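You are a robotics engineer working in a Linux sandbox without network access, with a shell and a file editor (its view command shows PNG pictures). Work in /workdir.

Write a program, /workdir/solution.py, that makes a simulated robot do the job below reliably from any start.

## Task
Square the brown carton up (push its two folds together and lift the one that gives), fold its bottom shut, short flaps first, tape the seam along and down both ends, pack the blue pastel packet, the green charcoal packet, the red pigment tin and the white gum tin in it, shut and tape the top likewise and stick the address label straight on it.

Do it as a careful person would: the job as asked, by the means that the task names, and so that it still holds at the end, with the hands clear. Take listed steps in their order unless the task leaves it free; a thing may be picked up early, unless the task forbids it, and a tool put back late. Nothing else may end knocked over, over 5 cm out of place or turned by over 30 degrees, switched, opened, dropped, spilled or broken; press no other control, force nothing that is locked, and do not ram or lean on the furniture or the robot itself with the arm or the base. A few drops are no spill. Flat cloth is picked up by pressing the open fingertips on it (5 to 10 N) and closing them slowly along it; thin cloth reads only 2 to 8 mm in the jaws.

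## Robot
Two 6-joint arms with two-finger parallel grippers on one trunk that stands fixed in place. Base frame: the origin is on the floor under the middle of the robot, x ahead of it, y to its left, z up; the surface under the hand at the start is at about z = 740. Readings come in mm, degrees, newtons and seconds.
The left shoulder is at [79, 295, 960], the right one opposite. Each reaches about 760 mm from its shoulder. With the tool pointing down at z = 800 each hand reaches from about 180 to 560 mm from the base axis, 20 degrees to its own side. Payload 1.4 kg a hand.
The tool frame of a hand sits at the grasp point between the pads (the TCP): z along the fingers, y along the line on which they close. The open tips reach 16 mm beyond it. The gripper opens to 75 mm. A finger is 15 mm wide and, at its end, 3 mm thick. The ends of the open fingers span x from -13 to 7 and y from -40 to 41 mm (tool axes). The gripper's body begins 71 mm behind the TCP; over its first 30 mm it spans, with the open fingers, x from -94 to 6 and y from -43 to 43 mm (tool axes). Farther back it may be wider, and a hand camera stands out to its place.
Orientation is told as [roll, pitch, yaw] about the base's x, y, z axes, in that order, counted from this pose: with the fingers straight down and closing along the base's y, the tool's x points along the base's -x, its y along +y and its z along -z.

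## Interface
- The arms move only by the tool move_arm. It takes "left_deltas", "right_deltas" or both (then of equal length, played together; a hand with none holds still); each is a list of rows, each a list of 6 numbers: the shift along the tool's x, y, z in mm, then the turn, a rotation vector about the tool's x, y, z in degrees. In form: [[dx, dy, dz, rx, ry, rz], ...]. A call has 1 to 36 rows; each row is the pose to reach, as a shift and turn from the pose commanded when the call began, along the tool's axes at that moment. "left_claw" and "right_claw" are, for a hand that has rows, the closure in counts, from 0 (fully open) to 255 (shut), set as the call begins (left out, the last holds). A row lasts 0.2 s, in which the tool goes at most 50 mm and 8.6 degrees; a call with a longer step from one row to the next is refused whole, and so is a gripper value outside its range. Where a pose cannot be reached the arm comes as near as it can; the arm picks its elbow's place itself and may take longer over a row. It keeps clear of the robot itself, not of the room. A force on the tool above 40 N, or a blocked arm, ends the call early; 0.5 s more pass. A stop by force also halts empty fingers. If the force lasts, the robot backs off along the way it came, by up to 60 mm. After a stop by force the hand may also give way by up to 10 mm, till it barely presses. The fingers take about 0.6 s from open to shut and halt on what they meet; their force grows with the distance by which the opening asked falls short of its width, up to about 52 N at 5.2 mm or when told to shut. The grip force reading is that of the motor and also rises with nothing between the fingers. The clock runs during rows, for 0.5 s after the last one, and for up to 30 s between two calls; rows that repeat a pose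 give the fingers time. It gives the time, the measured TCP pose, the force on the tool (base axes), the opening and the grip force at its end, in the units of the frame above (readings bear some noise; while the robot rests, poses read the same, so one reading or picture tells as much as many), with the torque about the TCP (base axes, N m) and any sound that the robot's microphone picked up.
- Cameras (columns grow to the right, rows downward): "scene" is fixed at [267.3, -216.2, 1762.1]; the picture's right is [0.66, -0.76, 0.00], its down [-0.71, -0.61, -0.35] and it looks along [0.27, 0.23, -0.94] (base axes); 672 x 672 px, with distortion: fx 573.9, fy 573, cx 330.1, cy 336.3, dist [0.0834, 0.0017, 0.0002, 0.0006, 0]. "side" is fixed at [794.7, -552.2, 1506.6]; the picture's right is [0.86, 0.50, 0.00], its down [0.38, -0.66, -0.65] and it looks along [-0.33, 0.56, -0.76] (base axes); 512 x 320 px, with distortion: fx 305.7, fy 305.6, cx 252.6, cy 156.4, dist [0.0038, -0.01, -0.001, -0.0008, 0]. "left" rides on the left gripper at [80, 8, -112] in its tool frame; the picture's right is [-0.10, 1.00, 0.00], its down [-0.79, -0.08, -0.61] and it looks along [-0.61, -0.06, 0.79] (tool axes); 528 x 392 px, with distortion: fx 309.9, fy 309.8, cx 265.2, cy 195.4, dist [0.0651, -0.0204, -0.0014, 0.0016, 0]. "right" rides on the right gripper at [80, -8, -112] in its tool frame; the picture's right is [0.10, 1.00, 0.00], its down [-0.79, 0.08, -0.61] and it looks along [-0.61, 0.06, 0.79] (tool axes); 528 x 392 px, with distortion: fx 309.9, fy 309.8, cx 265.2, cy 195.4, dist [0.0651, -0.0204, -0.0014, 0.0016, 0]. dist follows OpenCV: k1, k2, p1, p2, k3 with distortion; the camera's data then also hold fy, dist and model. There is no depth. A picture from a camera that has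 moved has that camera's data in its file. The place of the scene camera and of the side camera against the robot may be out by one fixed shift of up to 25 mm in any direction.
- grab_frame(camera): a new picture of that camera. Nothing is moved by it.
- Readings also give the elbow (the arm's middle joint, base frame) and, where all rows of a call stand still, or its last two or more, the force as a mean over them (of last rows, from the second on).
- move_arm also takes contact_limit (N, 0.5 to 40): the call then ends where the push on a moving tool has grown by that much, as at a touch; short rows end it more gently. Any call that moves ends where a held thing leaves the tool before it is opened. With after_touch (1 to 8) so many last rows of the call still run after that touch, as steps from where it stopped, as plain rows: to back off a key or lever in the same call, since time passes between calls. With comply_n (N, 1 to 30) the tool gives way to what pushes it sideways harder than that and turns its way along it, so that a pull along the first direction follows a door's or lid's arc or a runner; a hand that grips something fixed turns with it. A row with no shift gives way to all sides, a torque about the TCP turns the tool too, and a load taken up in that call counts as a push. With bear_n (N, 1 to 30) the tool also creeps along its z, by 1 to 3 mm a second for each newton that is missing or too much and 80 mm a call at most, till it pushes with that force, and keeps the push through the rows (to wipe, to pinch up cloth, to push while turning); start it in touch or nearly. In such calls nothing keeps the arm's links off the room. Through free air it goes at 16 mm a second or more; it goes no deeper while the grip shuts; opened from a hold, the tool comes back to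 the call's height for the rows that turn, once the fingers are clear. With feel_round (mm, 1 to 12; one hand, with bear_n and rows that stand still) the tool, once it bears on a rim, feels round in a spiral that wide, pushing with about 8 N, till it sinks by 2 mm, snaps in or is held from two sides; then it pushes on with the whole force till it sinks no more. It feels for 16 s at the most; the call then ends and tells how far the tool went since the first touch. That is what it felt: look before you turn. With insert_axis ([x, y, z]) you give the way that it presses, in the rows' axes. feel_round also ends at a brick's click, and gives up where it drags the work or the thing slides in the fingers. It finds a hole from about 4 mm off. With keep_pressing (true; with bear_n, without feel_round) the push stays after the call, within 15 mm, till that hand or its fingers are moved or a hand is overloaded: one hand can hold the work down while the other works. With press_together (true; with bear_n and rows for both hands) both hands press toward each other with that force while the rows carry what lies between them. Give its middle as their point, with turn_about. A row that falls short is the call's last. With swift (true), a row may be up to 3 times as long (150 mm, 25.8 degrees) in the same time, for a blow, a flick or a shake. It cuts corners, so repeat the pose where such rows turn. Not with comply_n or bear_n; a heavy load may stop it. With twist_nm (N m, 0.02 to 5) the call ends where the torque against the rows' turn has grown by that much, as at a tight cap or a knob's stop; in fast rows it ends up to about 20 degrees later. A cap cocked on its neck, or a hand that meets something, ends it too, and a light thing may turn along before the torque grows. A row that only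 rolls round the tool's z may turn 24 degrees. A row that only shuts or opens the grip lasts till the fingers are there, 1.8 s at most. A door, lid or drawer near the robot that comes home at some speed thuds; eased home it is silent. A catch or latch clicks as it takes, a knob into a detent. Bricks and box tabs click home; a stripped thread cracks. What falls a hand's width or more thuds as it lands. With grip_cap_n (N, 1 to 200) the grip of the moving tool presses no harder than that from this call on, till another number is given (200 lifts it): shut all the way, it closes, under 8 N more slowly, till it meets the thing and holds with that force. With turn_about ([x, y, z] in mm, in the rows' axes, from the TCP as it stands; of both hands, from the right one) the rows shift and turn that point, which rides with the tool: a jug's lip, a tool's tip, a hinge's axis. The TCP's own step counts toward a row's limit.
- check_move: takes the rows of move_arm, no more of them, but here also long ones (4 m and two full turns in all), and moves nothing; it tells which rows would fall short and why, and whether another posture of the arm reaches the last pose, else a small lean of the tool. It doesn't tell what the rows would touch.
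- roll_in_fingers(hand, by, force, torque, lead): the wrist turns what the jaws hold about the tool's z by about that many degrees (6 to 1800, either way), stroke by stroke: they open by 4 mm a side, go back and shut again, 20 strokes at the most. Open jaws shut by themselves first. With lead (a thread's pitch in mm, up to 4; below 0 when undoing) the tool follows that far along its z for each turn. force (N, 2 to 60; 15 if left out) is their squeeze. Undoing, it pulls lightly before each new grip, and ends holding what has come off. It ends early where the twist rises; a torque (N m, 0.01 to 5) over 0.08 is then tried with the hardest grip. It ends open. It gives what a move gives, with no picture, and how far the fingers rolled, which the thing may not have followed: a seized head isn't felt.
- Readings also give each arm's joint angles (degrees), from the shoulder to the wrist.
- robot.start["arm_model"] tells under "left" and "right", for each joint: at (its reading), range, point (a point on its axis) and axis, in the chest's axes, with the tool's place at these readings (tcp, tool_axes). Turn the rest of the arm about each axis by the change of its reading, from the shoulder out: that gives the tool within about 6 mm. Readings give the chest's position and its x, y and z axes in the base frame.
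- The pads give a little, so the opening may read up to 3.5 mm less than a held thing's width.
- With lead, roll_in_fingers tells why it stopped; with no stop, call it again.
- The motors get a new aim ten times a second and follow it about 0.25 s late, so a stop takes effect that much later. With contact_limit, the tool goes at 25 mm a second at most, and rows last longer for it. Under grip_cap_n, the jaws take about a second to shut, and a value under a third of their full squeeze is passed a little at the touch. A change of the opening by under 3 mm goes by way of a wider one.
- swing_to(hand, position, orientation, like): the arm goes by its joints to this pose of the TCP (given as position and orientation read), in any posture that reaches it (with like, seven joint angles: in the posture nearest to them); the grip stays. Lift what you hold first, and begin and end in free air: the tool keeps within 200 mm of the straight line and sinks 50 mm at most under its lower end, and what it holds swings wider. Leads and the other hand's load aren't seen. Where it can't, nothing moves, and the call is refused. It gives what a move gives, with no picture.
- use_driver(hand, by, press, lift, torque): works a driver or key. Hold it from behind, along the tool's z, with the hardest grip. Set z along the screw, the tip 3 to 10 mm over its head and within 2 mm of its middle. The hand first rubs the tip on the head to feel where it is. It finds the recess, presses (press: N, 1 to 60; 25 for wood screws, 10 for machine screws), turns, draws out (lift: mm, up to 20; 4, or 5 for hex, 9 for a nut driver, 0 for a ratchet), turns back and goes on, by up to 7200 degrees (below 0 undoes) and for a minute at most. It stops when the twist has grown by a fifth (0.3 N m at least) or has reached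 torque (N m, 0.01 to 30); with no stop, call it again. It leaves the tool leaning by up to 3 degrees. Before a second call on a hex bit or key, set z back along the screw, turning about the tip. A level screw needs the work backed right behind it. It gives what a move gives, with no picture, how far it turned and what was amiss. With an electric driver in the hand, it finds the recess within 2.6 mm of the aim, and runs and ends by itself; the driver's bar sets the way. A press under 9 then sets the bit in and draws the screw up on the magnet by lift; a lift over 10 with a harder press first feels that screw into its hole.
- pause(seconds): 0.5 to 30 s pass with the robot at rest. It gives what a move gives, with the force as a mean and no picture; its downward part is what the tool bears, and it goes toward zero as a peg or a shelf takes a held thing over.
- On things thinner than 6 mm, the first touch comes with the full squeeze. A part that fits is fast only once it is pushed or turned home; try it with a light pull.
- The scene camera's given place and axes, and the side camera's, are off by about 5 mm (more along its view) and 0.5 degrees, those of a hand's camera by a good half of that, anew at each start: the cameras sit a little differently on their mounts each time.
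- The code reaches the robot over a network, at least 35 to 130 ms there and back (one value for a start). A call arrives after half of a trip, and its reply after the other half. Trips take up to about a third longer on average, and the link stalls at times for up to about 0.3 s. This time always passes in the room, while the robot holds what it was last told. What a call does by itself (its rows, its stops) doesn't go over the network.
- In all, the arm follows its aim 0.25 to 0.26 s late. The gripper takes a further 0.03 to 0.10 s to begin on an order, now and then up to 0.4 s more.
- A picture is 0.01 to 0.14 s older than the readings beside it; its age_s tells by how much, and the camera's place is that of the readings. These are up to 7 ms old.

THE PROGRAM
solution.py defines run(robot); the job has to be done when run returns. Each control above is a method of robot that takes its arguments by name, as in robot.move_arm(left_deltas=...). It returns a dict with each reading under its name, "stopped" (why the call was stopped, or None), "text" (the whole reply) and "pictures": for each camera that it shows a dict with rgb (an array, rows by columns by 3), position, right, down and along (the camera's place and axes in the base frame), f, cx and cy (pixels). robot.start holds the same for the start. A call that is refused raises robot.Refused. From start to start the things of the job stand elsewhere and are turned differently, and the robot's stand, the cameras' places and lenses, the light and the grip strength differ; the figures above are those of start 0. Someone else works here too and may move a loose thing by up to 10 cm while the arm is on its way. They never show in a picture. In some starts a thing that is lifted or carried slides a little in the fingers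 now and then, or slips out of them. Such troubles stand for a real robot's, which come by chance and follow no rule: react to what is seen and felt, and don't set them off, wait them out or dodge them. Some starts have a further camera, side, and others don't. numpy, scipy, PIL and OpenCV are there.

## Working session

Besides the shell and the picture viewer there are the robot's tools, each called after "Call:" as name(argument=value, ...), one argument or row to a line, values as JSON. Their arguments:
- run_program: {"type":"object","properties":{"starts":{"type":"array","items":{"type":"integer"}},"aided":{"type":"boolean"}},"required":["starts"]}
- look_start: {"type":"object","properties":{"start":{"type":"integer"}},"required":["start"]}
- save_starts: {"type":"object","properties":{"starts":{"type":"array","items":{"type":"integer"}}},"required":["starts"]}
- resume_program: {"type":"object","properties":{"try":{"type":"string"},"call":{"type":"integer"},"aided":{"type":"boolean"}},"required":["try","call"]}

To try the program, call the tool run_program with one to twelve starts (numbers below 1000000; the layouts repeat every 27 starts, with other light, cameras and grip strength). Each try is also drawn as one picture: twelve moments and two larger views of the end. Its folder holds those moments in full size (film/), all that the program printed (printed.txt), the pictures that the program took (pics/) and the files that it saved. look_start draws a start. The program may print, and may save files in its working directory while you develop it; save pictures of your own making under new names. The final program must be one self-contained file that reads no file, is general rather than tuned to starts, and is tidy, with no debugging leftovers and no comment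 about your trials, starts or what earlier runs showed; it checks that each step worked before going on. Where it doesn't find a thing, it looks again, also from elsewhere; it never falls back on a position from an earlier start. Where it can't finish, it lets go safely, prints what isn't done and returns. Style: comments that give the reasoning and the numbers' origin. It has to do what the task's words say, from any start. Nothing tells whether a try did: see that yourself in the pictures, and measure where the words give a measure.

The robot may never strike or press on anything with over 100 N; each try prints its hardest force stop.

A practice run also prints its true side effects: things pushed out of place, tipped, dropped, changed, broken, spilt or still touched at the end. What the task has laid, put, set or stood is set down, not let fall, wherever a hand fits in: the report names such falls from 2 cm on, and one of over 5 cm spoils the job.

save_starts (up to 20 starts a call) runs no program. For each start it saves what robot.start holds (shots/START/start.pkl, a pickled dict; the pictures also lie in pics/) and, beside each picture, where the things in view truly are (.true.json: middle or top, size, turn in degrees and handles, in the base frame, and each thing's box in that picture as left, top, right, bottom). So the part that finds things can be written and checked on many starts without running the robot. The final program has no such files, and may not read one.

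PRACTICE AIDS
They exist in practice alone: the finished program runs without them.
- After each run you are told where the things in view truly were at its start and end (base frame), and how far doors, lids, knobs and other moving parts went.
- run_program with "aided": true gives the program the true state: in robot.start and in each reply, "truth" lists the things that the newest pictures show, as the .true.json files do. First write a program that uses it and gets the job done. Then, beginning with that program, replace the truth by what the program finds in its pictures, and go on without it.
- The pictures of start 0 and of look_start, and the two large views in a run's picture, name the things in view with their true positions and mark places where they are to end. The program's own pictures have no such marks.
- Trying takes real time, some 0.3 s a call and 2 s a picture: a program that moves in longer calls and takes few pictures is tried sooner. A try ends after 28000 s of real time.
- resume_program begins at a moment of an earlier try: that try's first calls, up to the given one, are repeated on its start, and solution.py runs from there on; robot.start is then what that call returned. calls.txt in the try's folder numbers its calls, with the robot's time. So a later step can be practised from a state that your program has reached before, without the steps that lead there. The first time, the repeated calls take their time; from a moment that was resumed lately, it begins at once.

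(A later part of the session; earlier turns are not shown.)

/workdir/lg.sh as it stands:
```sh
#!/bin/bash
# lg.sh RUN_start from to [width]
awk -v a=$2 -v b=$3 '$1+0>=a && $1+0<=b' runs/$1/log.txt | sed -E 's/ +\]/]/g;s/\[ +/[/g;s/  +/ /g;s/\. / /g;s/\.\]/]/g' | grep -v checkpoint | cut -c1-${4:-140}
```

```bash
cd /workdir && cat src/85_gun.py && cat dev/t10.py && python dev/t10.py 071
```

```text
# ---------------------------------------------------------------- handling the tape gun

# The gun's weight and its centre of gravity, and balls that cover its handle, roll and nose.
GUN_LOAD = 3.9, vec(-130, 48, 0)
GUN_BALLS = vec(*[(x, 33.5, 0, 19) for x in (-280, -250, -220)],
                *[(-107 + 36 * c, 60.5 + 36 * s, z, 20) for c, s in zip(*cs(np.arange(0, 360, 45))) for z in (-8, 8)],
                *[(x, y, z, 15) for x, y in ((0, 0), (-25, 15), (-50, 10)) for z in (-14, 14)])
HANDLE, GUN_JAWS = 21, 62
# Poses of the fingertips on the handle, as near to the roll as they fit.  The wrist can only hold the gun nose down
# with the camera toward the nose; where the gun is kept, it can mostly only take it the other way round.
TAPING_GRASP = vec(-190, 33.5, -18.5), about(1, -8) @ np.diag([1.0, -1, -1])
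SHIFTING_GRASPS = [(vec(-200 - max(0, 22 - lean), 33.5, -18), about(1, -lean) @ DOWN) for lean in range(0, 56, 5)]


def holding_gun(arm, grasp):
    """The arm with the gun in its fingers; from now on its goals are those of the roller."""
    place, axes = inverse(grasp)
    own = place + TIP, axes
    arm.point, arm.opening = own[0], HANDLE
    arm.load = GUN_LOAD[0], carried(own, GUN_LOAD[1])[0]
    arm.held = np.c_[carried(own, GUN_BALLS[:, :3]), GUN_BALLS[:, 3]]
    return arm


def gun_ease(scene, poses, grasp):
    """How well the empty right hand comes down to a grasp of the gun, lying at each of the poses."""
    places, axes = chained(poses, grasp)
    return np.min([ease(scene.body.arms["right"], places + up * Z, axes, scene.room("gun"), GUN_JAWS) for up in (0, 70)], 0)


def take_gun(scene, grasp):
    body = scene.body
    place, axes = chained(scene.things["gun"].pose, grasp)
    body.travel({"right": Goal(place + 70 * Z, axes)}, scene.room(), {"right": GUN_JAWS})
    place, axes = scene.hover("gun", "right", grasp, 70)
    body.move({"right": Goal(place + 45 * Z, axes)}, rows=2)
    body.settle("right")
    body.move({"right": Goal(place)}, step=9)
    body.grip("right", 0, rows=5, grip_cap_n=200)
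    gun = scene.things.pop("gun")
    scene.gun_home, scene.in_hand["right"] = scene.gun_home or gun.pose, Held("gun", gun, grasp, HANDLE)
    holding_gun(body.arms["right"], grasp)
    body.move({"right": Goal(gun.place + 14 * Z)}, step=5)
    scene.check_hold("right")


def put_gun(scene, pose):
    """Lower the gun from just above a pose on the table, and let it go."""
    body, axes = scene.body, pose[1] @ scene.in_hand["right"].grasp[1]
    body.move({"right": Goal(pose[0] + 14 * Z, axes)}, step=12)
    body.settle("right")
    body.move({"right": Goal(pose[0], axes)}, step=5)
    scene.check_hold("right")
    body.arms["right"].empty()
    body.move({"right": body.aim("right")}, rows=3)
    body.grip("right", GUN_JAWS)
    scene.things[scene.in_hand.pop("right").name] = Thing(gun_parts, pose)
    body.move({"right": Goal(body.aim("right").place + 70 * Z)}, step=14)
    scene.confirm("gun", "right")


def put_gun_back(scene):
    """Lay the gun down again where it was taken from."""
    _, gun, grasp, _ = scene.in_hand["right"]
    scene.body.travel({"left": ASIDE, "right": Goal(gun.place + 70 * Z, gun.axes @ grasp[1])}, scene.room())
    put_gun(scene, gun.pose)


def shift_gun(scene, poses, merit):
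    """Move the gun, barely clear of the table, to the best of the poses that one grasp serves."""
    here = scene.things["gun"].pose
    scores = [merit + gun_ease(scene, poses, grasp) + gun_ease(scene, (here[0][None], here[1][None]), grasp)
              for grasp in SHIFTING_GRASPS]
    g, k = best_of(scores, "move the gun")
    grasp, pose = SHIFTING_GRASPS[g], (poses[0][k], poses[1][k])
    take_gun(scene, grasp)
    scene.body.carry_low("right", Goal(pose[0], pose[1] @ grasp[1]), scene.room("gun"))
    put_gun(scene, pose)


def ready_gun(scene):
    """Lay the gun beside the carton's way, turned so that it can be taken for taping."""
    middles, axes = on_table(*grid(np.arange(240, 600, 12.0), np.arange(-660, -300, 12.0), np.arange(0, 100, 6.0)))
    poses = middles - axes @ GUN_LOAD[1] + GUN_HEIGHT * Z, axes
    centres, radii = carried(poses, GUN_BALLS[:, :3]), GUN_BALLS[:, 3]
    from_things = (free_plan([corners_of(part) for part in scene.parts("gun")])(centres) - radii).min(-1)
    from_zones = (free_plan(carton_zones(scene))(centres) - radii).min(-1)
    # The handle may stick out over the table's edge.
    spare = np.min([(from_things - 20) / 20, (from_zones - 30) / 90, (middles[:, 0] - scene.edges[0] - 60) / 30], 0)
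    able = np.flatnonzero(spare > 0)
    merit = 2 * spare[able].clip(max=1) + 2 * gun_ease(scene, (poses[0][able], axes[able]), TAPING_GRASP)
    merit -= norm(poses[0][able] - scene.things["gun"].place) / 400
    best = np.argsort(-merit)[:300]
    shift_gun(scene, (poses[0][able[best]], axes[able[best]]), merit[best])


def fetch_gun(scene):
    """Take the gun in the grasp for taping, and lift it."""
    for _ in range(3):
        place, axes = scene.things["gun"].pose
        if gun_ease(scene, (place[None], axes[None]), TAPING_GRASP)[0] > -0.7:
            take_gun(scene, TAPING_GRASP)
            return scene.body.move({"right": Goal(scene.in_hand["right"].thing.place + 70 * Z)}, step=12)
        ready_gun(scene)
    raise GiveUp("the gun could not be laid ready")


def held_gun_parts(pads, slip):
    """The gun in the taping grasp with the TCP at a pose, after it has slid and turned between the pads."""
    pose = chained(stepped(pads, slip), inverse(chained(TAPING_GRASP, (-TIP, np.eye(3)))))
    return gun_parts(pose, ()) + gun_underside_parts(pose, ())


def true_grasp(scene):
    """How the gun sits in the fingers, as the left camera shows it: its weight may have turned it between the pads."""
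    arm, views = scene.body.arms["right"], []
    pads = arm.chain(scene.body.q("right"))[:2]
    gun = Thing(held_gun_parts, pads, np.zeros(6))
    points = carried(gun.parts()[0].pose, vec((10, 0, 0), (-50, 0, 0), (-107, 110, 0), (-160, 40, 0), (-220, 33, 0)))
    for count in range(5):
        views.append(scene.look("left", points, distances=(260, 400), unlike=views))
        if count:
            found = scene.eyes.fit(gun, views, np.r_[np.zeros(6), 6, 2, 4, 2, 8, 1.5])
            # The fingers hide much of it; the more views there are, the less likely is a chance fit.
            if found.share > 0.53 - 0.03 * count:
                return chained(inverse(found.parts()[0].pose), chained(pads, (TIP, np.eye(3))))
    raise GiveUp("the gun was not seen in the fingers")
import re,sys,glob,numpy as np
for d in sorted(glob.glob('/workdir/runs/06[79]_start*')+glob.glob('/workdir/runs/07*_start*')):
    if len(sys.argv)>1 and not any(a in d for a in sys.argv[1:]): continue
    L=open(d+'/log.txt').read().split('\n'); on=False; heard={}
    for l in L:
        w=l.split()
        if len(w)>1 and w[1]=='heard': heard[w[0]]=''.join(x[0] for x in w[2:])
        if ' allowed True' in l: on=True; out=[]; c0=None; t0=w[0]; continue
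        m=re.match(r'(\S+) +R (\S+) e (\S+) F (\S+) \| c (\S+) hd (\S+)',l)
        if on and m:
            p,e,F,c=(np.array(m[k].split(','),float) for k in(2,3,4,5)); a=np.radians(float(m[6])); u=np.array([np.cos(a),np.sin(a),0])
            c0=c if c0 is None else c0
            out.append('%4.0f/%3.0f e%3.0f F%2.0f c%2.0f %-2s'%((p-c)@u,p[2]-c[2],e@u,F@u,(c-c0)@u,heard.get(m[1],'')))
        if on and 'put_gun' in l: on=False; print(d.split('/')[-1].replace('_start','/').ljust(6),t0.split('.')[0].rjust(4),'|'.join(out[2:6]))
071/29  506 -141/ 41 e -1 F-0 c 0 r |-127/ 43 e  9 F 5 c 0   |-125/ 40 e  4 F 6 c 0   |-126/  5 e  3 F 6 c 0 r 
071/29 1022 -145/ 40 e -3 F-0 c 0 r |-126/ 46 e 11 F 6 c 0   |-125/ 42 e  4 F 7 c 0 r |-124/  8 e  3 F 6 c 0 r 
071/30  427 -132/ 45 e  4 F-2 c 0 r |-123/ 41 e  6 F 6 c 0 r |-124/ 38 e  3 F 7 c 0   |-124/  8 e  2 F 3 c 0 r 
071/31  556 -124/ 42 e  2 F-1 c-1 r |-112/ 42 e  8 F 5 c-1   |-113/ 40 e  3 F 7 c-1   |-113/  6 e  3 F 7 c 0 r 
071/31 1071 -122/ 43 e  3 F-1 c 0 r |-113/ 43 e  7 F 6 c 0 r |-113/ 40 e  3 F 7 c 0   |-113/  7 e  3 F 7 c 0 r 
071/44  507 -138/ 45 e -3 F-0 c 0   |-101/ 60 e 28 F 3 c 0 r | -61/ 60 e 43 F 2 c 0 s | -15/ 59 e 50 F 2 c 0 r 
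071/44  649 -136/ 42 e  1 F-2 c 0   |-116/ 53 e 14 F 4 c 0   |-114/ 53 e  6 F 5 c 0 r | -66/ 59 e 49 F 2 c-1 r 
071/44 1199 -135/ 43 e -1 F-1 c 0   |-117/ 52 e 11 F 6 c 0 r |-116/ 53 e  4 F 7 c 0   |-117/ 52 e  2 F 7 c 0   
071/51  610 -142/ 37 e  1 F-1 c 0 r |-125/ 46 e 12 F 6 c 0   |-125/ 40 e  4 F 7 c 0 r |-126/  9 e  2 F 6 c 1 r 
071/51 1158 -139/ 42 e  1 F-1 c 0 r |-121/ 55 e 13 F 6 c 0 r |-122/ 55 e  3 F 9 c 0   |-122/ 55 e  2 F 5 c 0   
071/52  461 -140/ 41 e  1 F-0 c 0 r |-126/ 46 e 10 F 5 c 0 r |-126/ 44 e  4 F 7 c 0   |-128/ 11 e  1 F 7 c 1 r 
071/52 1098 -138/ 43 e  2 F-1 c 0   |-127/ 45 e  8 F 5 c 0 r |-126/ 41 e  5 F 6 c 0   |-126/ 10 e  3 F 6 c 0 r 
071/53  503 -145/ 38 e -1 F-1 c 0 r |-125/ 42 e 13 F 6 c 0 r |-124/ 39 e  4 F 6 c 0   |-124/ 10 e  3 F 7 c 0 r 
071/53 1023 -144/ 40 e -1 F-1 c 0   |-123/ 47 e 14 F 4 c 0 r |-122/ 43 e  4 F 6 c 0   |-122/ 10 e  3 F 7 c 0 r 
```

```bash
cd /workdir && cat src/50_motion.py
```

```text
# ---------------------------------------------------------------- moving

class GiveUp(Exception):
    """A step could not be done."""


def fixed(shape):
    return Part(shape, (ORIGIN, np.eye(3)), None)


class Room:
    """What the arms must keep clear of, as boxes."""

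    # The robot's own bench, which carries the arms, and the space over it that the robot guards:
    # with room to spare, and as closely as check_move shows it.
    BENCH = fixed(block(-200, 170, -390, 390, 0, 919))
    WIDE_GUARD = [fixed(block(-200, 110, -120, 120, 0, 1050))]
    CLOSE_GUARD = [fixed(block(-200, 10, -150, 150, 0, 1150)), fixed(block(5, 115, 245, 355, 0, 1030))]

    def __init__(self, parts, guard=WIDE_GUARD):
        parts = [self.BENCH, *guard, *parts]
        self.axes = np.hstack([part.pose[1] for part in parts]).astype(np.float32)
        self.middles = np.hstack([part.pose[0] @ part.pose[1] + part.shape.middle for part in parts]).astype(np.float32)
        self.halves = np.hstack([part.shape.half for part in parts]).astype(np.float32)

    def gaps(self, centres, radii):
        """Distance of each ball from the nearest box or the table."""
        over = np.abs(centres.astype(np.float32) @ self.axes - self.middles) - self.halves
        x, y, z = (np.maximum(over[..., k::3], 0) for k in range(3))
        return np.minimum(np.sqrt((x * x + y * y + z * z).min(-1)), centres[..., 2] - TABLE) - radii


def ball_gap(a, b):
    """Least distance between two sets of balls."""
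    squares = (a[0] ** 2).sum(-1)[..., :, None] + (b[0] ** 2).sum(-1)[..., None, :] - 2 * a[0] @ transposed(b[0])
    return (np.sqrt(np.maximum(squares, 0)) - a[1][:, None] - b[1]).min((-1, -2))


def other(hand):
    return HANDS[hand == "left"]


# About how many mm the hand's farthest point goes for a degree of each joint.
SWEEP = vec(8, 8, 7, 4.5, 3.5, 2)
# The joints' stiffness in N m per degree, their friction in degrees (a fixed part and a part per N m),
# and how far they sink for each N m of gravity; all from comparing commands with readings.
STIFFNESS = np.radians(vec(80, 80, 80, 10, 10, 10))
FRICTION, FRICTION_RISE = vec(0.33, 0.16, 0.56, 0.8, 0.85, 0.85), vec(0.13, 0.18, 0.13, 1, 1, 1)
SINKING = vec(0, 0.035, 0.05, 0.1, 0.65, 0.3)
# A row may go 50 mm and 8.6 degrees.
ROW_SHIFT, ROW_TURN, MOST_ROWS = 46, 8.1, 36

Goal = namedtuple("Goal", "place axes force", defaults=(None, ORIGIN))


def between(a, b, n):
    return a + np.outer(np.arange(1, n + 1) / n, b - a)


def find_way(start, end, gap, margin):
    """Postures from start to end, joined by straight lines on which gap(postures) stays over the margin.

    Near an end that is itself closer than that, no more is asked than to draw away.
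    """
    ends = np.array([start, end])
    at_ends = gap(ends) - 1.5

    def distance(a, b):
        return norm((a - b) * SWEEP)

    def free_part(a, b):
        way = between(a, b, int(distance(a, b) / 18) + 1)
        need = np.minimum(margin, (at_ends + 0.12 * distance(way[:, None], ends)).min(1))
        return way[:np.r_[gap(way) < need, True].argmax()], len(way)

    def free(a, b):
        way, n = free_part(a, b)
        return len(way) == n

    if free(start, end):
        return [end]
    rng = np.random.default_rng(0)
    trees = [[start], [end]]
    parents = [[-1], [-1]]

    def grow(k, target):
        i = int(np.argmin(distance(np.array(trees[k]), target)))
        way, n = free_part(trees[k][i], target)
        for q in way[::-4][::-1]:
            trees[k].append(q)
            parents[k].append(i)
            i = len(trees[k]) - 1
        return i, len(way) == n

    def branch(k, i):
        return [] if i < 0 else branch(k, parents[k][i]) + [trees[k][i]]

    for count in range(600):
        k = count % 2
        target = trees[k][rng.integers(len(trees[k]))] + rng.normal(0, 18, 6) - vec(0, 8, 0, 0, 0, 0)
        i = grow(k, target.clip(RANGE[:, 0] + 2, RANGE[:, 1] - 2))[0]
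        j, met = grow(1 - k, trees[k][i])
        if met:
            way = (branch(k, i) + branch(1 - k, j)[-2::-1])[::1 - 2 * k]
            break
    else:
        return None
    for sweep in range(3):
        if sweep:
            way = [start, *np.vstack([between(a, b, 5) for a, b in zip(way, way[1:])])]
        short, i = [way[0]], 0
        while i < len(way) - 1:
            i = next((j for j in range(len(way) - 1, i + 1, -1) if free(way[i], way[j])), i + 1)
            short.append(way[i])
        way = short
    return way[1:]


class Drive:
    """What one arm has been told, and the allowance for its soft, sticking joints."""

    def __init__(self, arm, q):
        self.arm = arm
        self.aim = q                    # the joint readings that are wanted
        self.sent = q                   # the joint angles that are commanded
        self.force = ORIGIN             # the wanted push on the work
        self.sense = np.zeros(6)        # the way in which each joint moved last
        self.trim = np.zeros(6)
        self.sure = True                # whether the robot is known to count from the same command
        # Learnt for each joint: the error of FRICTION as a share of it, and a fixed offset.
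        self.learnt = np.zeros((6, 2))
        self.doubt = np.tile(np.diag([0.2, 0.3]) ** 2, (6, 1, 1))

    def allowances(self, q, force):
        """The lead that holds posture and force, and the further lead that overcomes friction."""
        c = nominal_chain(self.arm.hand, q)
        bare, loaded = gravity_torques(c, NO_LOAD), gravity_torques(c, self.arm.load)
        push = torques(c, c.place + c.axes @ self.arm.point, force)
        lead = (push + bare - loaded) / STIFFNESS - SINKING * bare + self.learnt[:, 1] + self.trim
        return lead, (FRICTION + FRICTION_RISE * np.abs(loaded - push)) * (1 + self.learnt[:, 0])

    def commands(self, qs, forces):
        lead, friction = self.allowances(qs, forces)
        senses = []
        for step in np.diff(np.vstack([self.aim, qs]), axis=0):
            self.sense = np.where(np.abs(step) > 0.02, np.sign(step), self.sense)
            senses.append(self.sense)
        self.aim, self.force = qs[-1], forces[-1]
        return (qs + lead + friction * senses).clip(RANGE[:, 0] + 0.3, RANGE[:, 1] - 0.3)

    def learn(self, q, moved):
        """One Kalman step for each joint that has come to rest after a clear move through free air."""
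        row = np.c_[self.sense * self.allowances(q, ORIGIN)[1], np.ones(6)] * moved[:, None]
        self.doubt = self.doubt + np.diag([0.02, 0.04]) ** 2
        gain = apply(self.doubt, row)
        gain /= ((gain * row).sum(1) + 0.25 ** 2)[:, None]
        self.learnt += gain * (self.aim - q).clip(-3, 3)[:, None]
        self.doubt = self.doubt - gain[:, :, None] * (row[:, None, :] @ self.doubt)

    def felt(self, q):
        """The push on the work, from how far the joints lag behind their commands."""
        c = nominal_chain(self.arm.hand, q)
        lead, friction = self.allowances(q, ORIGIN)
        J = np.cross(c.hinges, c.place + c.axes @ self.arm.point - c.points) / 1000 / STIFFNESS[:, None]
        return np.linalg.lstsq(J / friction[:, None], (self.sent - q - lead) / friction, rcond=None)[0]


class Body:
    """The two arms, moved by goals for their true tool poses."""

    def __init__(self, robot):
        self.robot, self.reply = robot, robot.start
        self.arms = {hand: Arm(hand) for hand in HANDS}
        self.drives = {hand: Drive(self.arms[hand], self.q(hand)) for hand in HANDS}
        self.heard = []

    def q(self, hand):
        return np.array(self.reply[hand + "_joint angles"], float)[JOINTS]

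    def pose(self, hand):
        return self.arms[hand].pose(self.q(hand))

    def aim(self, hand):
        return Goal(*self.arms[hand].pose(self.drives[hand].aim), self.drives[hand].force)

    def felt(self, hand):
        return self.drives[hand].felt(self.q(hand))

    def opening(self, hand):
        return self.reply[hand + "_opening"]

    def note(self, reply):
        self.reply = reply
        self.heard += re.findall(r"rip|snap|thud", str(reply.get("heard", "")))

    def wait(self, seconds):
        self.note(self.robot.pause(seconds=seconds))

    def send(self, commands, openings=None, **options):
        """Play rows of commanded joint angles.  False if the robot ended the move early."""
        ways = {hand: np.vstack([self.drives[hand].sent, qs]) for hand, qs in commands.items()}
        splits = 1
        for hand, way in ways.items():
            c = nominal_chain(hand, way)
            steps = pose_step((c.place[:-1], c.axes[:-1]), (c.place[1:], c.axes[1:]))
            splits = np.maximum(splits, np.ceil(np.maximum(norm(steps[:, :3]) / ROW_SHIFT, norm(steps[:, 3:]) / ROW_TURN)))
        ways = {hand: np.vstack([between(a, b, int(n)) for a, b, n in zip(way, way[1:], splits)])
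                for hand, way in ways.items()}
        for hand, opening in (openings or {}).items():
            self.arms[hand].opening = max(opening, 0)
            options[hand + "_claw"] = int(round(255 * (1 - np.clip(opening, 0, 75) / 75)))
        for first in range(0, int(splits.sum()), MOST_ROWS):
            for hand, way in ways.items():
                rows, drive = way[first:first + MOST_ROWS], self.drives[hand]
                options[hand + "_deltas"] = pose_step(nominal_chain(hand, drive.sent), nominal_chain(hand, rows)).tolist()
                drive.sent = rows[-1]
            self.note(self.robot.move_arm(**options))
            if self.reply["stopped"] or any("out of reach" in key for key in self.reply):
                # From here on the robot counts from about where the hands are.
                for hand, drive in self.drives.items():
                    drive.sure = False
                    if hand in ways or self.reply["stopped"]:
                        drive.aim = drive.sent = self.q(hand)
                        drive.force, drive.trim = ORIGIN, np.zeros(6)
                return False
        return True

    def agree(self, hand):
        """Rows count from the last command, which a stop leaves in doubt.  A swing is given outright and ends that."""
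        drive = self.drives[hand]
        place, axes = nominal_chain(hand, drive.sent)[:2]
        angles = Rotation.from_matrix(axes @ DOWN).as_euler("xyz", degrees=True)
        with suppress(self.robot.Refused):
            self.note(self.robot.swing_to(hand=hand, position=place.tolist(), orientation=angles.tolist(),
                                          like=np.insert(drive.sent, 2, 0).tolist()))
            drive.sure = not self.reply["stopped"]

    def allowed(self, hand, goals):
        """Whether the robot would take a hand through the goals, with the other arm standing as it does."""
        drive = copy(self.drives[hand])
        places, axes, forces = map(np.array, zip(*goals))
        commands = drive.commands(self.arms[hand].joints(places, axes)[0], forces)
        rows = pose_step(nominal_chain(hand, drive.sent), nominal_chain(hand, commands))
        return "other arm" not in self.robot.check_move(**{hand + "_deltas": rows.tolist()})["text"]

    def play(self, ways, openings=None, **options):
        """Follow, for each hand, rows of (wanted joint readings, wanted push); the shorter way waits at its end."""
        n = max(len(qs) for qs, _ in ways.values())
        padded = {hand: [np.pad(rows, ((0, n - len(rows)), (0, 0)), "edge") for rows in way] for hand, way in ways.items()}
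        return self.send({hand: self.drives[hand].commands(*way) for hand, way in padded.items()}, openings, **options)

    def move(self, goals, openings=None, step=25, rows=1, rest=0, **options):
        """Straight lines through each hand's goals, all hands keeping in step.

        A line takes at least so many rows, none longer than step; rest adds rows that stand still.
        """
        goals = {hand: [way] if isinstance(way, Goal) else list(way) for hand, way in goals.items()}
        last = {hand: self.aim(hand) for hand in goals}
        lines = {hand: [] for hand in goals}
        for stage in zip(*goals.values()):
            stage = {hand: goal._replace(axes=last[hand].axes) if goal.axes is None else goal
                     for hand, goal in zip(goals, stage)}
            steps = {hand: pose_step(last[hand], goal) for hand, goal in stage.items()}
            n = int(np.ceil(max(rows, *(max(norm(s[:3]) / step, norm(s[3:]) / 7) for s in steps.values()))))
            for hand, goal in stage.items():
                lines[hand].append((*stepped(last[hand], between(np.zeros(6), steps[hand], n)),
                                    between(last[hand].force, goal.force, n)))
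            last = stage
        ways = {}
        for hand, line in lines.items():
            places, axes, forces = (np.concatenate(column + (column[-1][-1:],) * rest) for column in zip(*line))
            qs, margins = self.arms[hand].joints(places, axes)
            if margins.min() < -8:
                raise GiveUp(f"the {hand} hand cannot reach {places[margins.argmin()].round()}")
            ways[hand] = qs.clip(RANGE[:, 0], RANGE[:, 1]), forces
        if not self.play(ways, openings, **options) and self.reply["stopped"]:
            raise GiveUp("a move was stopped: " + self.reply["stopped"])

    def grip(self, hand, opening, rows=3, **options):
        return self.send({hand: [self.drives[hand].sent] * rows}, {hand: opening}, **options)

    def settle(self, *hands, within=1.5):
        """Take out what is left between aim and reading, in free air."""
        for _ in range(3):
            commands = {}
            for hand in hands:
                drive = self.drives[hand]
                miss = drive.aim - self.q(hand)
                if norm(self.aim(hand).place - self.pose(hand)[0]) > within or np.abs(miss).max() > 1:
                    far = np.abs(miss) * SWEEP > 0.8
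                    drive.trim = drive.trim + far * miss * np.where(np.sign(miss) == drive.sense, 0.9, 0.3)
                    drive.sense = np.where(far, np.sign(miss), drive.sense)
                    commands[hand] = drive.commands(np.tile(drive.aim, (2, 1)), np.tile(drive.force, (2, 1)))
            if not commands:
                return
            self.send(commands)

    def gap_function(self, hand, room, beside):
        """How near postures of one arm come to the room and to the other arm at the posture beside."""
        others = self.arms[other(hand)].balls(beside)

        def gap(qs):
            balls = self.arms[hand].balls(qs)
            return np.minimum(room.gaps(*balls).min(-1), ball_gap(balls, others) - 8)
        return gap

    def paced(self, hand, way):
        """Rows along a chain of postures, slower at its corners so that they are not cut."""
        rows = []
        for a, b in zip([self.drives[hand].aim, *way], way):
            fine = nominal_chain(hand, np.vstack([a, between(a, b, 8)]))
            steps = pose_step((fine.place[:-1], fine.axes[:-1]), (fine.place[1:], fine.axes[1:]))
            n = int(8 * max(norm(steps[:, :3]).max() / 43, norm(steps[:, 3:]).max() / 7.6)) + 1
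            rows.append(a + np.outer(np.r_[np.arange(0.5, n), n] / n, b - a))
        return np.vstack(rows)

    def travel(self, targets, room, openings=None, margin=20):
        """Take the hands through free air to postures or goals, together where that is safe."""
        targets = {hand: self.arms[hand].joints(*target[:2])[0] if isinstance(target, Goal) else target
                   for hand, target in targets.items()}
        targets = {hand: q.clip(RANGE[:, 0] + 0.5, RANGE[:, 1] - 0.5) for hand, q in targets.items()
                   if hand in (openings or {}) or np.abs(q - self.drives[hand].aim).max() > 0.1}
        for hand in targets:
            if not self.drives[hand].sure:
                self.agree(hand)
        if not targets:
            return
        for hand, opening in (openings or {}).items():
            if opening < self.arms[hand].opening - 30:
                self.grip(hand, opening, rows=1)
            self.arms[hand].opening = max(opening, self.arms[hand].opening)
        for order in (list(targets), list(targets)[::-1])[:len(targets)]:
            now, ways = {hand: self.drives[hand].aim for hand in HANDS}, {}
            for hand in order:
                gap = self.gap_function(hand, room, now[other(hand)])
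                way = gap(targets[hand]) > -4 and find_way(now[hand], targets[hand], gap, margin)
                if not way:
                    break
                ways[hand], now[hand] = self.paced(hand, way), targets[hand]
            else:
                break
        else:
            raise GiveUp("no free way for the " + " and ".join(targets) + " hand")
        if len(ways) == 2:
            # The second hand sets off as early as it can without meeting the first.
            first, second = order
            for delay in (*range(0, len(ways[first]), 3), len(ways[first])):
                late = np.vstack([np.tile(self.drives[second].aim, (delay, 1)), ways[second]])
                n = max(len(late), len(ways[first]))
                both = [self.arms[hand].balls(np.pad(qs, ((0, n - len(qs)), (0, 0)), "edge"))
                        for hand, qs in ((first, ways[first]), (second, late))]
                gaps = ball_gap(*both)
                if gaps.min() > min(40, gaps[0] - 3, gaps[-1] - 3):
                    break
            ways[second] = late
        for hand in ways:
            self.drives[hand].trim = np.zeros(6)
        if self.play({hand: (qs, np.zeros((len(qs), 3))) for hand, qs in ways.items()}, openings):
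            for hand, qs in ways.items():
                self.drives[hand].learn(self.q(hand), np.abs(qs[-1] - qs[max(0, len(qs) - 6)]) > 1.5)
        elif self.reply["stopped"]:
            # An arm that strains to lift a load the last bit of the way is taken to be blocked.
            if max(np.abs(self.q(hand) - q).max() for hand, q in targets.items()) > 5:
                raise GiveUp("a move through free air was stopped")
        elif margin > 25:
            raise GiveUp("the robot refuses the way")
        else:
            self.travel(targets, room, openings, margin + 20)

    def carry_low(self, hand, goal, room):
        """Take what the hand holds to above the goal, no higher than needed, so that a slip would do no harm."""
        here, gap = self.aim(hand), self.gap_function(hand, room, self.drives[other(hand)].aim)
        for rise in (16, 35, 60, 100):
            level = max(goal.place[2] + rise, here.place[2])
            start, end = (Goal(vec(*pose.place[:2], level), pose.axes) for pose in (here, goal))
            q, margin = self.arms[hand].joints(*poses_between(start, end, 30))
            if margin.min() > 0 and gap(q).min() > min(8, gap(q[[0, -1]]).min() - 1):
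                return self.move({hand: [start, end]}, step=25)
        self.move({hand: Goal(here.place + 40 * Z)})
        self.travel({hand: Goal(goal.place + 55 * Z, goal.axes)}, room)
```

```bash
cd /workdir && cat src/20_arm.py; cat dev/t17.py; python dev/t17.py 071
```

```text
# ---------------------------------------------------------------- the arms

HANDS = ("left", "right")
SIDE = {"left": -1, "right": 1}
# The six joints that move (the third reading is a dummy), their ranges, and the link lengths
# from robot.start["arm_model"].  The ranges of the first two are cut to keep the elbow off the trunk,
# and that of the third to keep it from the straight, where the joints' friction reads as a great force.
JOINTS = [0, 1, 3, 4, 5, 6]
RANGE = np.array([[-75, 110], [-38, 118], [30, 175], [-88, 88], [2, 178], [-118, 118]], float)
UPPER_ARM, FOREARM, FOREARM_CRANK, WRIST = 264.0, 252.25, 13.76, 74.0
FLANGE = vec(44, 0, 166.3)
DOWN = np.diag([-1.0, 1.0, -1.0])

Chain = namedtuple("Chain", "place axes points hinges")


def shoulder(hand):
    return vec(60, -300 * SIDE[hand], 960)


def nominal_chain(hand, q):
    """Tool pose, joint places and joint axes as the robot reckons them, for any array of postures."""
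    s = SIDE[hand]
    q1, q2, q3, q4, q5, q6 = np.moveaxis(q, -1, 0)
    swing = rz(s * q1)
    out, across, up = np.moveaxis(swing, -1, 0)

    def link(length, angle):
        c, sn = cs(np.asarray(angle)[..., None])
        return length * (sn * out + c * up)

    p1 = shoulder(hand) + 0 * out
    p2 = p1 + 20 * out
    p3 = p2 + link(UPPER_ARM, q2)
    p4 = p3 + link(FOREARM, q2 + q3 - FOREARM_CRANK)
    p5 = p4 + link(WRIST, q2 + q3 + q4)
    wrist = swing @ about(1, q2 + q3 + q4)
    R = wrist @ about(0, s * (q5 - 90)) @ rz(s * q6)
    return Chain(p5 + R @ FLANGE, R, np.stack([p1, p2, p3, p4, p5, p5], -2),
                 np.stack([s * up, across, across, across, s * wrist[..., 0], s * R[..., 2]], -2))


def nominal_joints(hand, place, R):
    """Joint angles for a tool pose, and by how many mm the arm could stretch further."""
    s = SIDE[hand]
    w = place - R @ FLANGE - shoulder(hand)
    swing = np.degrees(np.arctan2(w[..., 1], w[..., 0]))
    Q = rz(-swing) @ R
    pitch = wrap(np.degrees(np.arctan2(Q[..., 0, 2], Q[..., 2, 2])) - 120) + 120
    r = np.hypot(w[..., 0], w[..., 1]) - 20 - WRIST * cs(pitch)[1]
    z = w[..., 2] - WRIST * cs(pitch)[0]
    span = np.hypot(r, z)
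    bend = np.arccos(np.clip((span ** 2 - UPPER_ARM ** 2 - FOREARM ** 2) / (2 * UPPER_ARM * FOREARM), -1, 1))
    q2 = np.degrees(np.arctan2(r, z) - np.arctan2(FOREARM * np.sin(bend), UPPER_ARM + FOREARM * np.cos(bend)))
    q3 = np.degrees(bend) + FOREARM_CRANK
    q5 = 90 + s * np.degrees(np.arcsin(np.clip(-Q[..., 1, 2], -1, 1)))
    q6 = s * np.degrees(np.arctan2(Q[..., 1, 0], Q[..., 1, 1]))
    return np.stack([s * swing, q2, q3, pitch - q2 - q3, q5, q6], -1), UPPER_ARM + FOREARM - span


def torques(chain, point, force):
    """Joint torques in N m from a force at a point."""
    return (np.cross(chain.hinges, point[..., None, :] - chain.points) * np.asarray(force)[..., None, :]).sum(-1) / 1000


def gravity_torques(chain, load):
    """Torques from the arm's own weight (rough link weights in N) and from a load (weight, place in the tool)."""
    P = chain.points
    total = torques(chain, chain.place + chain.axes @ vec(-35, 0, -100), -7 * Z)
    total += torques(chain, chain.place + chain.axes @ load[1], -load[0] * Z)
    for k, weight in ((4, 4.6), (3, 8.5), (2, 12.0)):
        total += torques(chain, (P[..., k - 1, :] + P[..., k, :]) / 2, -weight * Z) * (np.arange(6) < k)
    return total


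NO_LOAD, NOTHING = (0.0, ORIGIN), np.zeros((0, 4))
# Where the hand cameras are said to sit, in the tool's axes.
MOUNT = {"left": (vec(80, 7.8, -111.5), from_rotvec(vec(-28.47, -31.35, 91.73))),
         "right": (vec(80, -7.8, -111.5), from_rotvec(vec(-30.55, -27.72, 81.14)))}
# The true hand lies off the read one.  The errors that explain this, to about 1 mm and 0.2 degrees:
# six joint offsets, shift and tilt of the arm's foot, shift and tilt of the camera, and the
# bending of joints 2 to 5 in degrees per N m.  Their usual values and spreads:
ERRORS = vec(0, 0, 0, 0, 0, 0, 0, 0, -3, 0, -0.8, 0, 0, 0, 0, 0, 0, 0, 0.06, 0.1, 0.2, 0.5)
ERROR_SPREAD = vec(1, 1, 1.2, 2.7, 2.7, 2.7, 11, 4, 4, 0.4, 0.5, 0.2, 1.8, 1.8, 1.8, 0.35, 0.35, 0.35,
                   0.05, 0.12, 0.3, 0.4)


def hand_balls(opening):
    """Balls (x, y, z, radius in the tool's axes) that cover the gripper and its camera, fingertips first."""
    # For each distance from the tip: the radius, and the places along the finger's breadth.
    rows = ((4, 3, (-3, 4)), (14, 4, (-15, -6, 3)), (28, 5, (-29, -13, 2)), (43, 8, (-42, -21, -1)),
            (59, 11, (-68, -36, -4)))
    fingers = [(x, s * (opening / 2 + r - 1), 16 - t, r) for t, r, xs in rows for x in xs for s in (-1, 1)]
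    plate = [(x, y, -81, 20) for x in (-74, -44, -14) for y in (-23, 23)]
    corners = [(x, y, z, 7) for x in (-87, -1) for y in (-36, 36) for z in (-67, -94)]
    motor = [(-44, 0, z, 33) for z in (-125, -165)]
    camera = [(15, 0, -122, 12), (45, 0, -122, 12), (82, 0, -120, 25)]
    return vec(*fingers, *plate, *corners, *motor, *camera)


TIP_BALLS = 10
TIP = vec(0, 0, 16)


class Arm:
    """One arm: its true geometry as far as it is known, and what it holds."""

    def __init__(self, hand):
        self.hand = hand
        self.errors = ERRORS.copy()
        self.opening = 75.0
        self.empty()

    def empty(self):
        self.point = TIP            # the point in the tool's axes that goals refer to
        self.load = NO_LOAD
        self.held = NOTHING         # balls that cover what it holds

    def bending(self, q, errors, load):
        torque = gravity_torques(nominal_chain(self.hand, q), load)
        give = np.concatenate([0 * errors[..., :1], errors[..., 18:], 0 * errors[..., :1]], -1)
        # The last joints also have a little play, taken up on the side to which gravity pulls.
        return errors[..., :6] + give * torque + vec(0, 0, 0, 0.05, 0.1, 0.2) * np.tanh(torque / 0.05)

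    def chain(self, q, errors=None, load=None):
        """The true arm at the read joint angles q."""
        errors = self.errors if errors is None else errors
        c = nominal_chain(self.hand, q + self.bending(q, errors, load or self.load))
        tilt, foot = from_rotvec(errors[..., 9:12]), shoulder(self.hand)
        shift = foot + errors[..., 6:9] - tilt @ foot
        return Chain(apply(tilt, c.place) + shift, tilt @ c.axes,
                     c.points @ transposed(tilt) + shift[..., None, :], c.hinges @ transposed(tilt))

    def pose(self, q):
        c = self.chain(q)
        return c.place + c.axes @ self.point, c.axes

    def camera(self, q, errors=None, load=None):
        errors = self.errors if errors is None else errors
        return stepped(chained(self.chain(q, errors, load), MOUNT[self.hand]), errors[..., 12:18])

    def joints(self, place, R):
        """Read joint angles that truly give the pose, and their margin to the arm's limits in degrees."""
        back, foot = from_rotvec(self.errors[9:12]).T, shoulder(self.hand)
        place = (place - R @ self.point - foot - self.errors[6:9]) @ back.T + foot
        q, stretch = nominal_joints(self.hand, place, back @ R + 0 * place[..., None])
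        q = q - self.bending(q - self.errors[:6], self.errors, self.load)
        return q, np.minimum(np.minimum(q - RANGE[:, 0], RANGE[:, 1] - q).min(-1), stretch / 2)

    def balls(self, q, opening=None):
        """Centres and radii of balls that cover the hand, what it holds and the arm."""
        c = self.chain(q)
        own = np.vstack([hand_balls(self.opening if opening is None else opening), self.held])
        P = c.points
        # The root of the upper arm is left out: it sits on the bench and can reach nothing else.
        links = [P[..., k, :] + t * (P[..., k + 1, :] - P[..., k, :])
                 for k, ts in ((1, (0.6, 0.8, 1)), (2, np.arange(1, 7) / 6), (3, (1,))) for t in ts]
        centres = np.concatenate([c.place[..., None, :] + own[:, :3] @ transposed(c.axes), np.stack(links, -2)], -2)
        return centres, np.r_[own[:, 3], np.full(len(links), 42.0)]
import re,sys,glob,numpy as np
for d in sorted(glob.glob('/workdir/runs/0[67]*_start*')):
    if not any(a in d for a in sys.argv[1:]): continue
    L=open(d+'/log.txt').read().split('\n'); heard={}; out=[]
    for l in L:
        w=l.split()
        if len(w)>1 and w[1]=='heard': heard[w[0]]=''.join(x[0] for x in w[2:])
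        m=re.match(r'(\S+) +R (\S+) e (\S+) F (\S+) L .*\| c (\S+) hd (\S+)',l)
        if m:
            p,e,F,c=(np.array(m[k].split(','),float) for k in(2,3,4,5)); a=np.radians(float(m[6])); u=np.array([np.cos(a),np.sin(a),0])
            out.append('%4.0f/%3.0f e%3.0f,%3.0f F%2.0f,%3.0f %-1s'%((p-c)@u,p[2]-c[2],e@u,e[2],F@u,F[2],heard.get(m[1],'')[:1]))
        elif out and len(w)>1 and w[1]!='heard': print(d.split('/')[-1].replace('_start','/').ljust(6),'|'.join(out[2:])); out=[]
071/29  135/ 43 e -2,  1 F-4, -3 r| 118/ 73 e  1,  4 F-1, -4 r| 118/ 63 e 13, -3 F-0, -8  | -13/ 62 e  5, -5 F-0, -9 r
071/29  134/ 44 e -2,  0 F-5, -3 r| 115/ 73 e -1,  2 F 0, -3  | 107/ 64 e  3, -4 F 0, -8 r| -17/ 62 e  1, -6 F 0, -8 r
071/30  136/ 39 e -2, -3 F-5, -2 r| 120/ 70 e  2,  1 F 0, -2 r| 115/ 59 e 10, -7 F-0, -8  | -10/ 59 e  7, -8 F-1, -7 r
071/31  152/ 38 e -2, -5 F-5, -1 r| 129/ 67 e -4, -2 F 0, -3  | 131/ 60 e 11, -6 F 0, -6 r|   6/ 60 e  9, -6 F-1, -8 r
071/31  149/ 35 e -2, -9 F-5, -2 r| 128/ 65 e -2, -6 F-1, -3  | 129/ 59 e 11, -9 F 0, -7 r|  11/ 59 e 15, -9 F-1, -8 r
071/44  140/ 40 e -2, -2 F-5, -1 r| 117/ 74 e -3,  4 F-1, -3  | 118/ 57 e  9,-10 F-1, -6 r|  -4/ 57 e  9,-10 F-1, -6 r
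071/44  140/ 35 e -1, -8 F-4, -1 r| 122/ 67 e  2, -2 F-1, -3  | 122/ 55 e 14,-11 F-1, -6 r|  -2/ 55 e 14,-11 F-1, -6 r
071/44  137/ 44 e -3,  0 F-5, -3 r| 121/ 73 e  1,  2 F-1, -3  | 119/ 58 e 11,-10 F-1, -8 r|  -6/ 59 e  9, -9 F-1, -7 r
071/51  135/ 41 e -4, -1 F-5, -3 r| 118/ 69 e  1,  0 F 0, -3  | 135/ 43 e 29,-23 F-1, -4 r
071/51  135/ 37 e -1, -6 F-4, -2 r| 117/ 67 e  2, -3 F-1, -3  | 116/ 58 e 13, -8 F 0, -8 r|  -9/ 56 e  9,-10 F-1, -8 r
071/51  134/ 42 e -3, -2 F-5, -3 r| 117/ 72 e -1,  1 F-1, -3  | 115/ 60 e 10, -8 F 0, -8 r| -11/ 59 e  7, -9 F 0, -7 r
071/52  130/ 40 e -3, -2 F-4, -2 r| 113/ 69 e  1,  0 F 0, -3 r| 112/ 60 e 12, -6 F 0, -8  | -18/ 57 e  5,-10 F 0, -8 r
071/52  131/ 41 e -2, -3 F-4, -2 r| 115/ 71 e  2,  0 F-1, -3  | 111/ 59 e 10, -9 F-0, -7 r| -12/ 58 e 10,-10 F-0, -8 r
071/53  127/ 38 e -1, -5 F-4, -2 r| 107/ 68 e -0, -1 F 0, -3 r| 105/ 56 e  8,-10 F 0, -8  | -19/ 56 e  8,-11 F 0, -6 r
071/53  129/ 42 e -1, -2 F-5, -3 r| 106/ 73 e -3,  1 F-0, -2 r| 105/ 57 e  7,-11 F-1, -7  | -17/ 55 e  9,-13 F-1, -9 r
```

```bash
cd /workdir && ls runs/071_start44 && grep -a -v '^[0-9. ]*$' runs/071_start44/printed.txt | tail -30 | cut -c1-400; cat dev/harness.py | head -120
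```

```text
calls.txt
ck_00_67.00.bin
ck_01_210.00.bin
ck_02_272.00.bin
ck_03_300.40.bin
ck_04_340.70.bin
ck_05_405.70.bin
ck_06_738.00.bin
ck_07_828.30.bin
ck_08_996.70.bin
ck_09_1062.80.bin
ck_10_1125.80.bin
ck_11_1264.00.bin
ck_12_1287.80.bin
ck_13_1435.20.bin
ck_14_1491.80.bin
film
film.png
log.txt
moves.txt
pics
printed.txt
solution.py
views.bin
the tape does not show all along the seam and down both ends; trying again
import pickle,io,zlib,base64,sys,time,traceback,types
np.set_printoptions(precision=1,suppress=True,linewidth=170)
_G=globals(); LOG=[]; TRUTH={}; NOW=[0.]; VIEWS=[]
def _names():
    N={id(v):k for k,v in _G.items() if isinstance(v,(type,types.FunctionType))}
    N.update({id(v):('GOODS',k) for k,v in GOODS.items()}); return N
def dumps(o):
    N=_names(); f=io.BytesIO()
    class P(pickle.Pickler):
        def persistent_id(s,x):
            if isinstance(x,Spy): return 'ROBOT'
            if isinstance(x,(type,types.FunctionType)) and id(x) in N and getattr(x,'__module__','')==__name__: return N[id(x)]
    P(f).dump(o); return zlib.compress(f.getvalue(),3)
def loads(b,robot=None):
    class U(pickle.Unpickler):
        def persistent_load(s,k): return robot if k=='ROBOT' else GOODS[k[1]] if isinstance(k,tuple) else _G[k]
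    return U(io.BytesIO(zlib.decompress(b))).load()
def _vget(s):
    d=dict(s.__dict__); d['gain']=(s.image[...,:3].mean((0,1))/s.rgb.mean((0,1))); del d['image']; d['rgb']=cv2.imencode('.jpg',s.rgb[...,::-1],[1,97])[1]; d['free']=cv2.imencode('.png',s.free.astype('u1'))[1]; return d
def _vset(s,d):
    s.__dict__.update(d); s.rgb=cv2.imdecode(d['rgb'],1)[...,::-1]; s.free=cv2.imdecode(d['free'],0)>0; s.image=cv2.GaussianBlur((s.rgb*d['gain']).astype('f4'),(0,0),.8)
    s.image=np.dstack([s.image,table_brightness(s.image,s.free)])
View.__getstate__=_vget; View.__setstate__=_vset
def log(*a):
    with open('log.txt','a') as f: print('%.1f'%NOW[0],*a,file=f)
class Spy:
    def __init__(s,r): s.r=r; s.start=r.start; s.Refused=r.Refused; s.take(r.start)
    def take(s,rep):
        NOW[0]=rep.get('time_s',NOW[0])
        for t in rep.get('truth',[]) or []: TRUTH[t['name']]=dict(t,t=NOW[0])
    def __getattr__(s,n):
        def call(**k):
            rep=getattr(s.r,n)(**k); s.take(rep)
            odd=[x for x in rep if 'out of reach' in x]
            if rep.get('stopped') or odd: log('STOP',rep.get('stopped'),[(x,rep[x]) for x in odd],[np.round(rep.get(h+'_joint angles'))for h in HANDS])
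            if rep.get('heard'): log('heard',rep['heard'])
            return rep
        return call
def checkpoint(scene,stage):
    scene.body.reply={k:v for k,v in scene.body.reply.items() if k!='pictures'}
    open('ck_%s_%.2f.bin'%(stage,NOW[0]),'wb').write(dumps(scene)); log('== checkpoint',stage)
def restore(robot):
    for t,b in sorted(RESUME.items(),key=lambda x:abs(x[0]-robot.start['time_s'])):
        if abs(t-robot.start['time_s'])<2: return loads(base64.b64decode(b),robot)
def run(robot):
    robot=Spy(robot); scene=restore(robot) or Scene(robot)
    try: main(scene)
    except Exception: print('FAILED at',NOW[0],traceback.format_exc().strip().split('\n')[-1]); log(' < '.join('%s:%d'%(f.name,f.lineno) for f in traceback.extract_tb(sys.exc_info()[2])[::-1] if f.name!='g'))
    open('views.bin','wb').write(dumps((VIEWS,TRUTH)))
TN={'blue packet':'blue pastel packet','green packet':'green charcoal packet','red tin':'red pigment tin','white tin':'white gum tin','carton':'brown carton','gun':'red tape gun','label':'address label'}
def traced(name):
    f=_G[name]
    def g(*a,**k):
        log('>',name,*[x for x in a if isinstance(x,(str,int,float))])
        try: return f(*a,**k)
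        except GiveUp as e: log('!',name,e); raise
    g.__name__=name; _G[name]=g
_fit=Eyes.fit
def fit(s,thing,views,*a,**k):
    r=_fit(s,thing,views,*a,**k); log('fit',len(views),'share %.2f'%r.share,r.place,'%.1f'%heading(r.axes[:,0]),'moved',r.place-thing.place,r.shape if len(r.shape) else ''); return r
if 'NOLOG' not in _G: Eyes.fit=fit
def tr(name):
    t=TRUTH.get(TN.get(name,name)); return t and (t['centre'],t.get('yaw'),t.get('tilt'),round(NOW[0]-t['t']))
def ctruth():
    A=[];B=[];DA=[];DB=[]; T={k[13:]:v for k,v in TRUTH.items() if k.startswith('brown carton ') and v['t']>=NOW[0]-.5}
    for s_,(a,w,h,ax) in dict(front=(0,-86.75,50.5,[1,0,0]),back=(0,86.75,50.5,[-1,0,0]),left=(-121.75,0,47,[0,0,-1]),right=(121.75,0,47,[0,0,1])).items():
        for e,sg in(('bottom',-1),('top',1)):
            t=T.get('%s %s flap'%(s_,e))
            if t:
                A.append([a,sg*h,w]);B.append(t['pivot'])
                if w: DA.append(np.array(ax)*sg*100); DB.append(np.array(t['axis'])*100)
    ang={''.join(w[0] for w in k.split()):round(t['now']) for k,t in sorted(T.items()) if 'now' in t and k!='back wall' and abs(t['now'])>1.5}
    if len(A)<3: return None,None,ang
    A=np.array(A,float);B=np.array(B,float); R=Rotation.align_vectors(np.vstack([B-B.mean(0)]+DB),np.vstack([A-A.mean(0)]+DA))[0].as_matrix()
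    return B.mean(0)-R@A.mean(0),R,ang
def I(a): return ','.join(str(int(round(x))) for x in a)
def pr(body,tag='',hands=HANDS,cam='scene'):
    body.robot.grab_frame(camera=cam); c,R,ang=ctruth(); s=tag
    for h in hands: p=body.pose(h)[0]; s+=' %s %s e %s F %s'%(h[0].upper(),I(p),I(p-body.aim(h).place),I(body.felt(h)))
    if c is not None: s+=' | c %s hd %.0f up %s'%(I(c),heading(R[:,0]),I(100*R[2]))
    log(s,' '.join('%s=%d'%x for x in ang.items()))
WATCH=[0]; _move=Body.move
def move(s,goals,*a,**k):
    _move(s,goals,*a,**k)
    if WATCH[0] and sys._getframe(1).f_code.co_name in WATCH[0]: pr(s,'',list(goals))
Body.move=move
_picture=Scene.picture
def picture(s,hand):
    v=_picture(s,hand)
    if 'NOLOG' not in _G:
        f=sys._getframe(1); names=[]
        while f and len(names)<4: names.append(f.f_code.co_name); f=f.f_back
        VIEWS.append((NOW[0],names,dumps((v,{h:a.errors for h,a in s.body.arms.items()},s.eyes.cov,s.things))))
    return v
Scene.picture=picture
_send=Body.send
def send(s,commands,*a,**k):
    r=_send(s,commands,*a,**k)
    if 'NOLOG' not in _G:
        f=sys._getframe(1); names=[]
        while f and len(names)<2:
            if f.f_code.co_name not in('play','move','g','follow','send'): names.append(f.f_code.co_name)
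            f=f.f_back
        with open('moves.txt','a') as o: print('%.1f'%NOW[0],'<'.join(names),*['%s %s e %s F %s ft %s o %.0f lag %.0f q3 %.0f;'%(h[0].upper(),I(s.pose(h)[0]),I(s.pose(h)[0]-s.aim(h).place),I(s.felt(h)),I(s.reply[h+'_ft_force']),s.opening(h),norm(nominal_chain(h,s.drives[h].sent).place-nominal_chain(h,s.q(h)).place),s.q(h)[2]) for h in commands],file=o)
    return r
Body.send=send
```

```bash
cd /workdir && awk '$1>1195&&$1<1215' runs/071_start44/moves.txt | cut -c1-260; ./lg.sh 071_start44 1190 1225 200
```

```text
1198.0 travel<tape_seam L 484,26,873 e 2,2,0 F 1,-1,0 ft 0,0,3 o 0 lag 10 q3 88;
1199.8 tape_seam<tape_shut L 475,28,842 e -6,5,-6 F -1,1,-14 ft 1,-1,14 o 0 lag 88 q3 92;
1201.5 roll<tape_seam R 429,-25,850 e -7,-2,-10 F -2,-2,-2 ft 4,3,2 o 22 lag 6 q3 132;
1203.2 roll<tape_seam R 406,-4,850 e -7,-3,-10 F 0,0,-3 ft -1,-3,1 o 22 lag 17 q3 135;
1205.4 roll<tape_seam R 380,36,835 e 2,3,5 F -1,0,2 ft -1,-4,-3 o 22 lag 38 q3 131;
1206.8 roll<tape_seam R 392,23,844 e 10,-6,15 F 6,-2,-3 ft -3,8,-3 o 22 lag 37 q3 132;
1208.2 roll<tape_seam R 399,28,845 e 10,5,21 F 8,-2,-5 ft -5,4,0 o 22 lag 31 q3 133;
1209.7 roll<tape_seam R 408,39,844 e 18,16,48 F 8,-2,-9 ft -6,4,6 o 22 lag 47 q3 134;
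1211.5 roll<tape_seam R 382,30,795 e -7,8,-1 F 6,0,-5 ft -2,7,-4 o 22 lag 39 q3 139;
1213.0 roll<tape_seam R 368,50,811 e 0,7,7 F -1,-1,2 ft -1,-5,-3 o 22 lag 37 q3 133;
1199.8 allowed True [18 40 92 19 43 -9]
1201.5 heard rip
1201.5 R 429,-25,850 e -7,-2,-10 F -2,-2,-2 | c 475,-60,792 hd -43 up 0,100,0 bbf=90 btf=90 fbf=90 ftf=90 lbf=90 ltf=104 lw=88 rtf=90
1203.2 heard rip
1203.2 R 406,-4,850 e -7,-3,-10 F 0,0,-3 | c 475,-60,792 hd -43 up 0,100,0 bbf=90 btf=90 fbf=90 ftf=90 lbf=90 ltf=104 lw=88 rtf=90
1205.4 R 380,36,835 e 2,3,5 F -1,0,2 | c 475,-60,792 hd -43 up 0,100,0 bbf=90 btf=90 fbf=90 ftf=90 lbf=90 ltf=104 lw=88 rtf=90
1206.8 heard rip
1206.8 R 392,23,844 e 10,-6,15 F 6,-2,-3 | c 475,-60,792 hd -43 up 0,100,0 bbf=90 btf=90 fbf=90 ftf=90 lbf=90 ltf=104 lw=88 rtf=90
1208.2 R 399,28,845 e 10,5,21 F 8,-2,-5 | c 475,-60,792 hd -43 up 0,100,0 bbf=90 btf=90 fbf=90 ftf=90 lbf=90 ltf=104 lw=88 rtf=90
1209.7 R 408,39,844 e 18,16,48 F 8,-2,-9 | c 475,-60,792 hd -43 up 0,100,0 bbf=90 btf=90 fbf=90 ftf=90 lbf=90 ltf=104 lw=88 rtf=90
1211.5 heard rip, snap
1211.5 R 382,30,795 e -7,8,-1 F 6,0,-5 | c 475,-60,792 hd -43 up 0,100,0 bbf=90 btf=90 fbf=90 ftf=90 lbf=90 ltf=104 lw=88 rtf=90
1213.0 R 368,50,811 e 0,7,7 F -1,-1,2 | c 475,-60,792 hd -43 up 0,100,0 bbf=90 btf=90 fbf=90 ftf=90 lbf=90 ltf=104 lw=88 rtf=90
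1224.6 > put_gun
```

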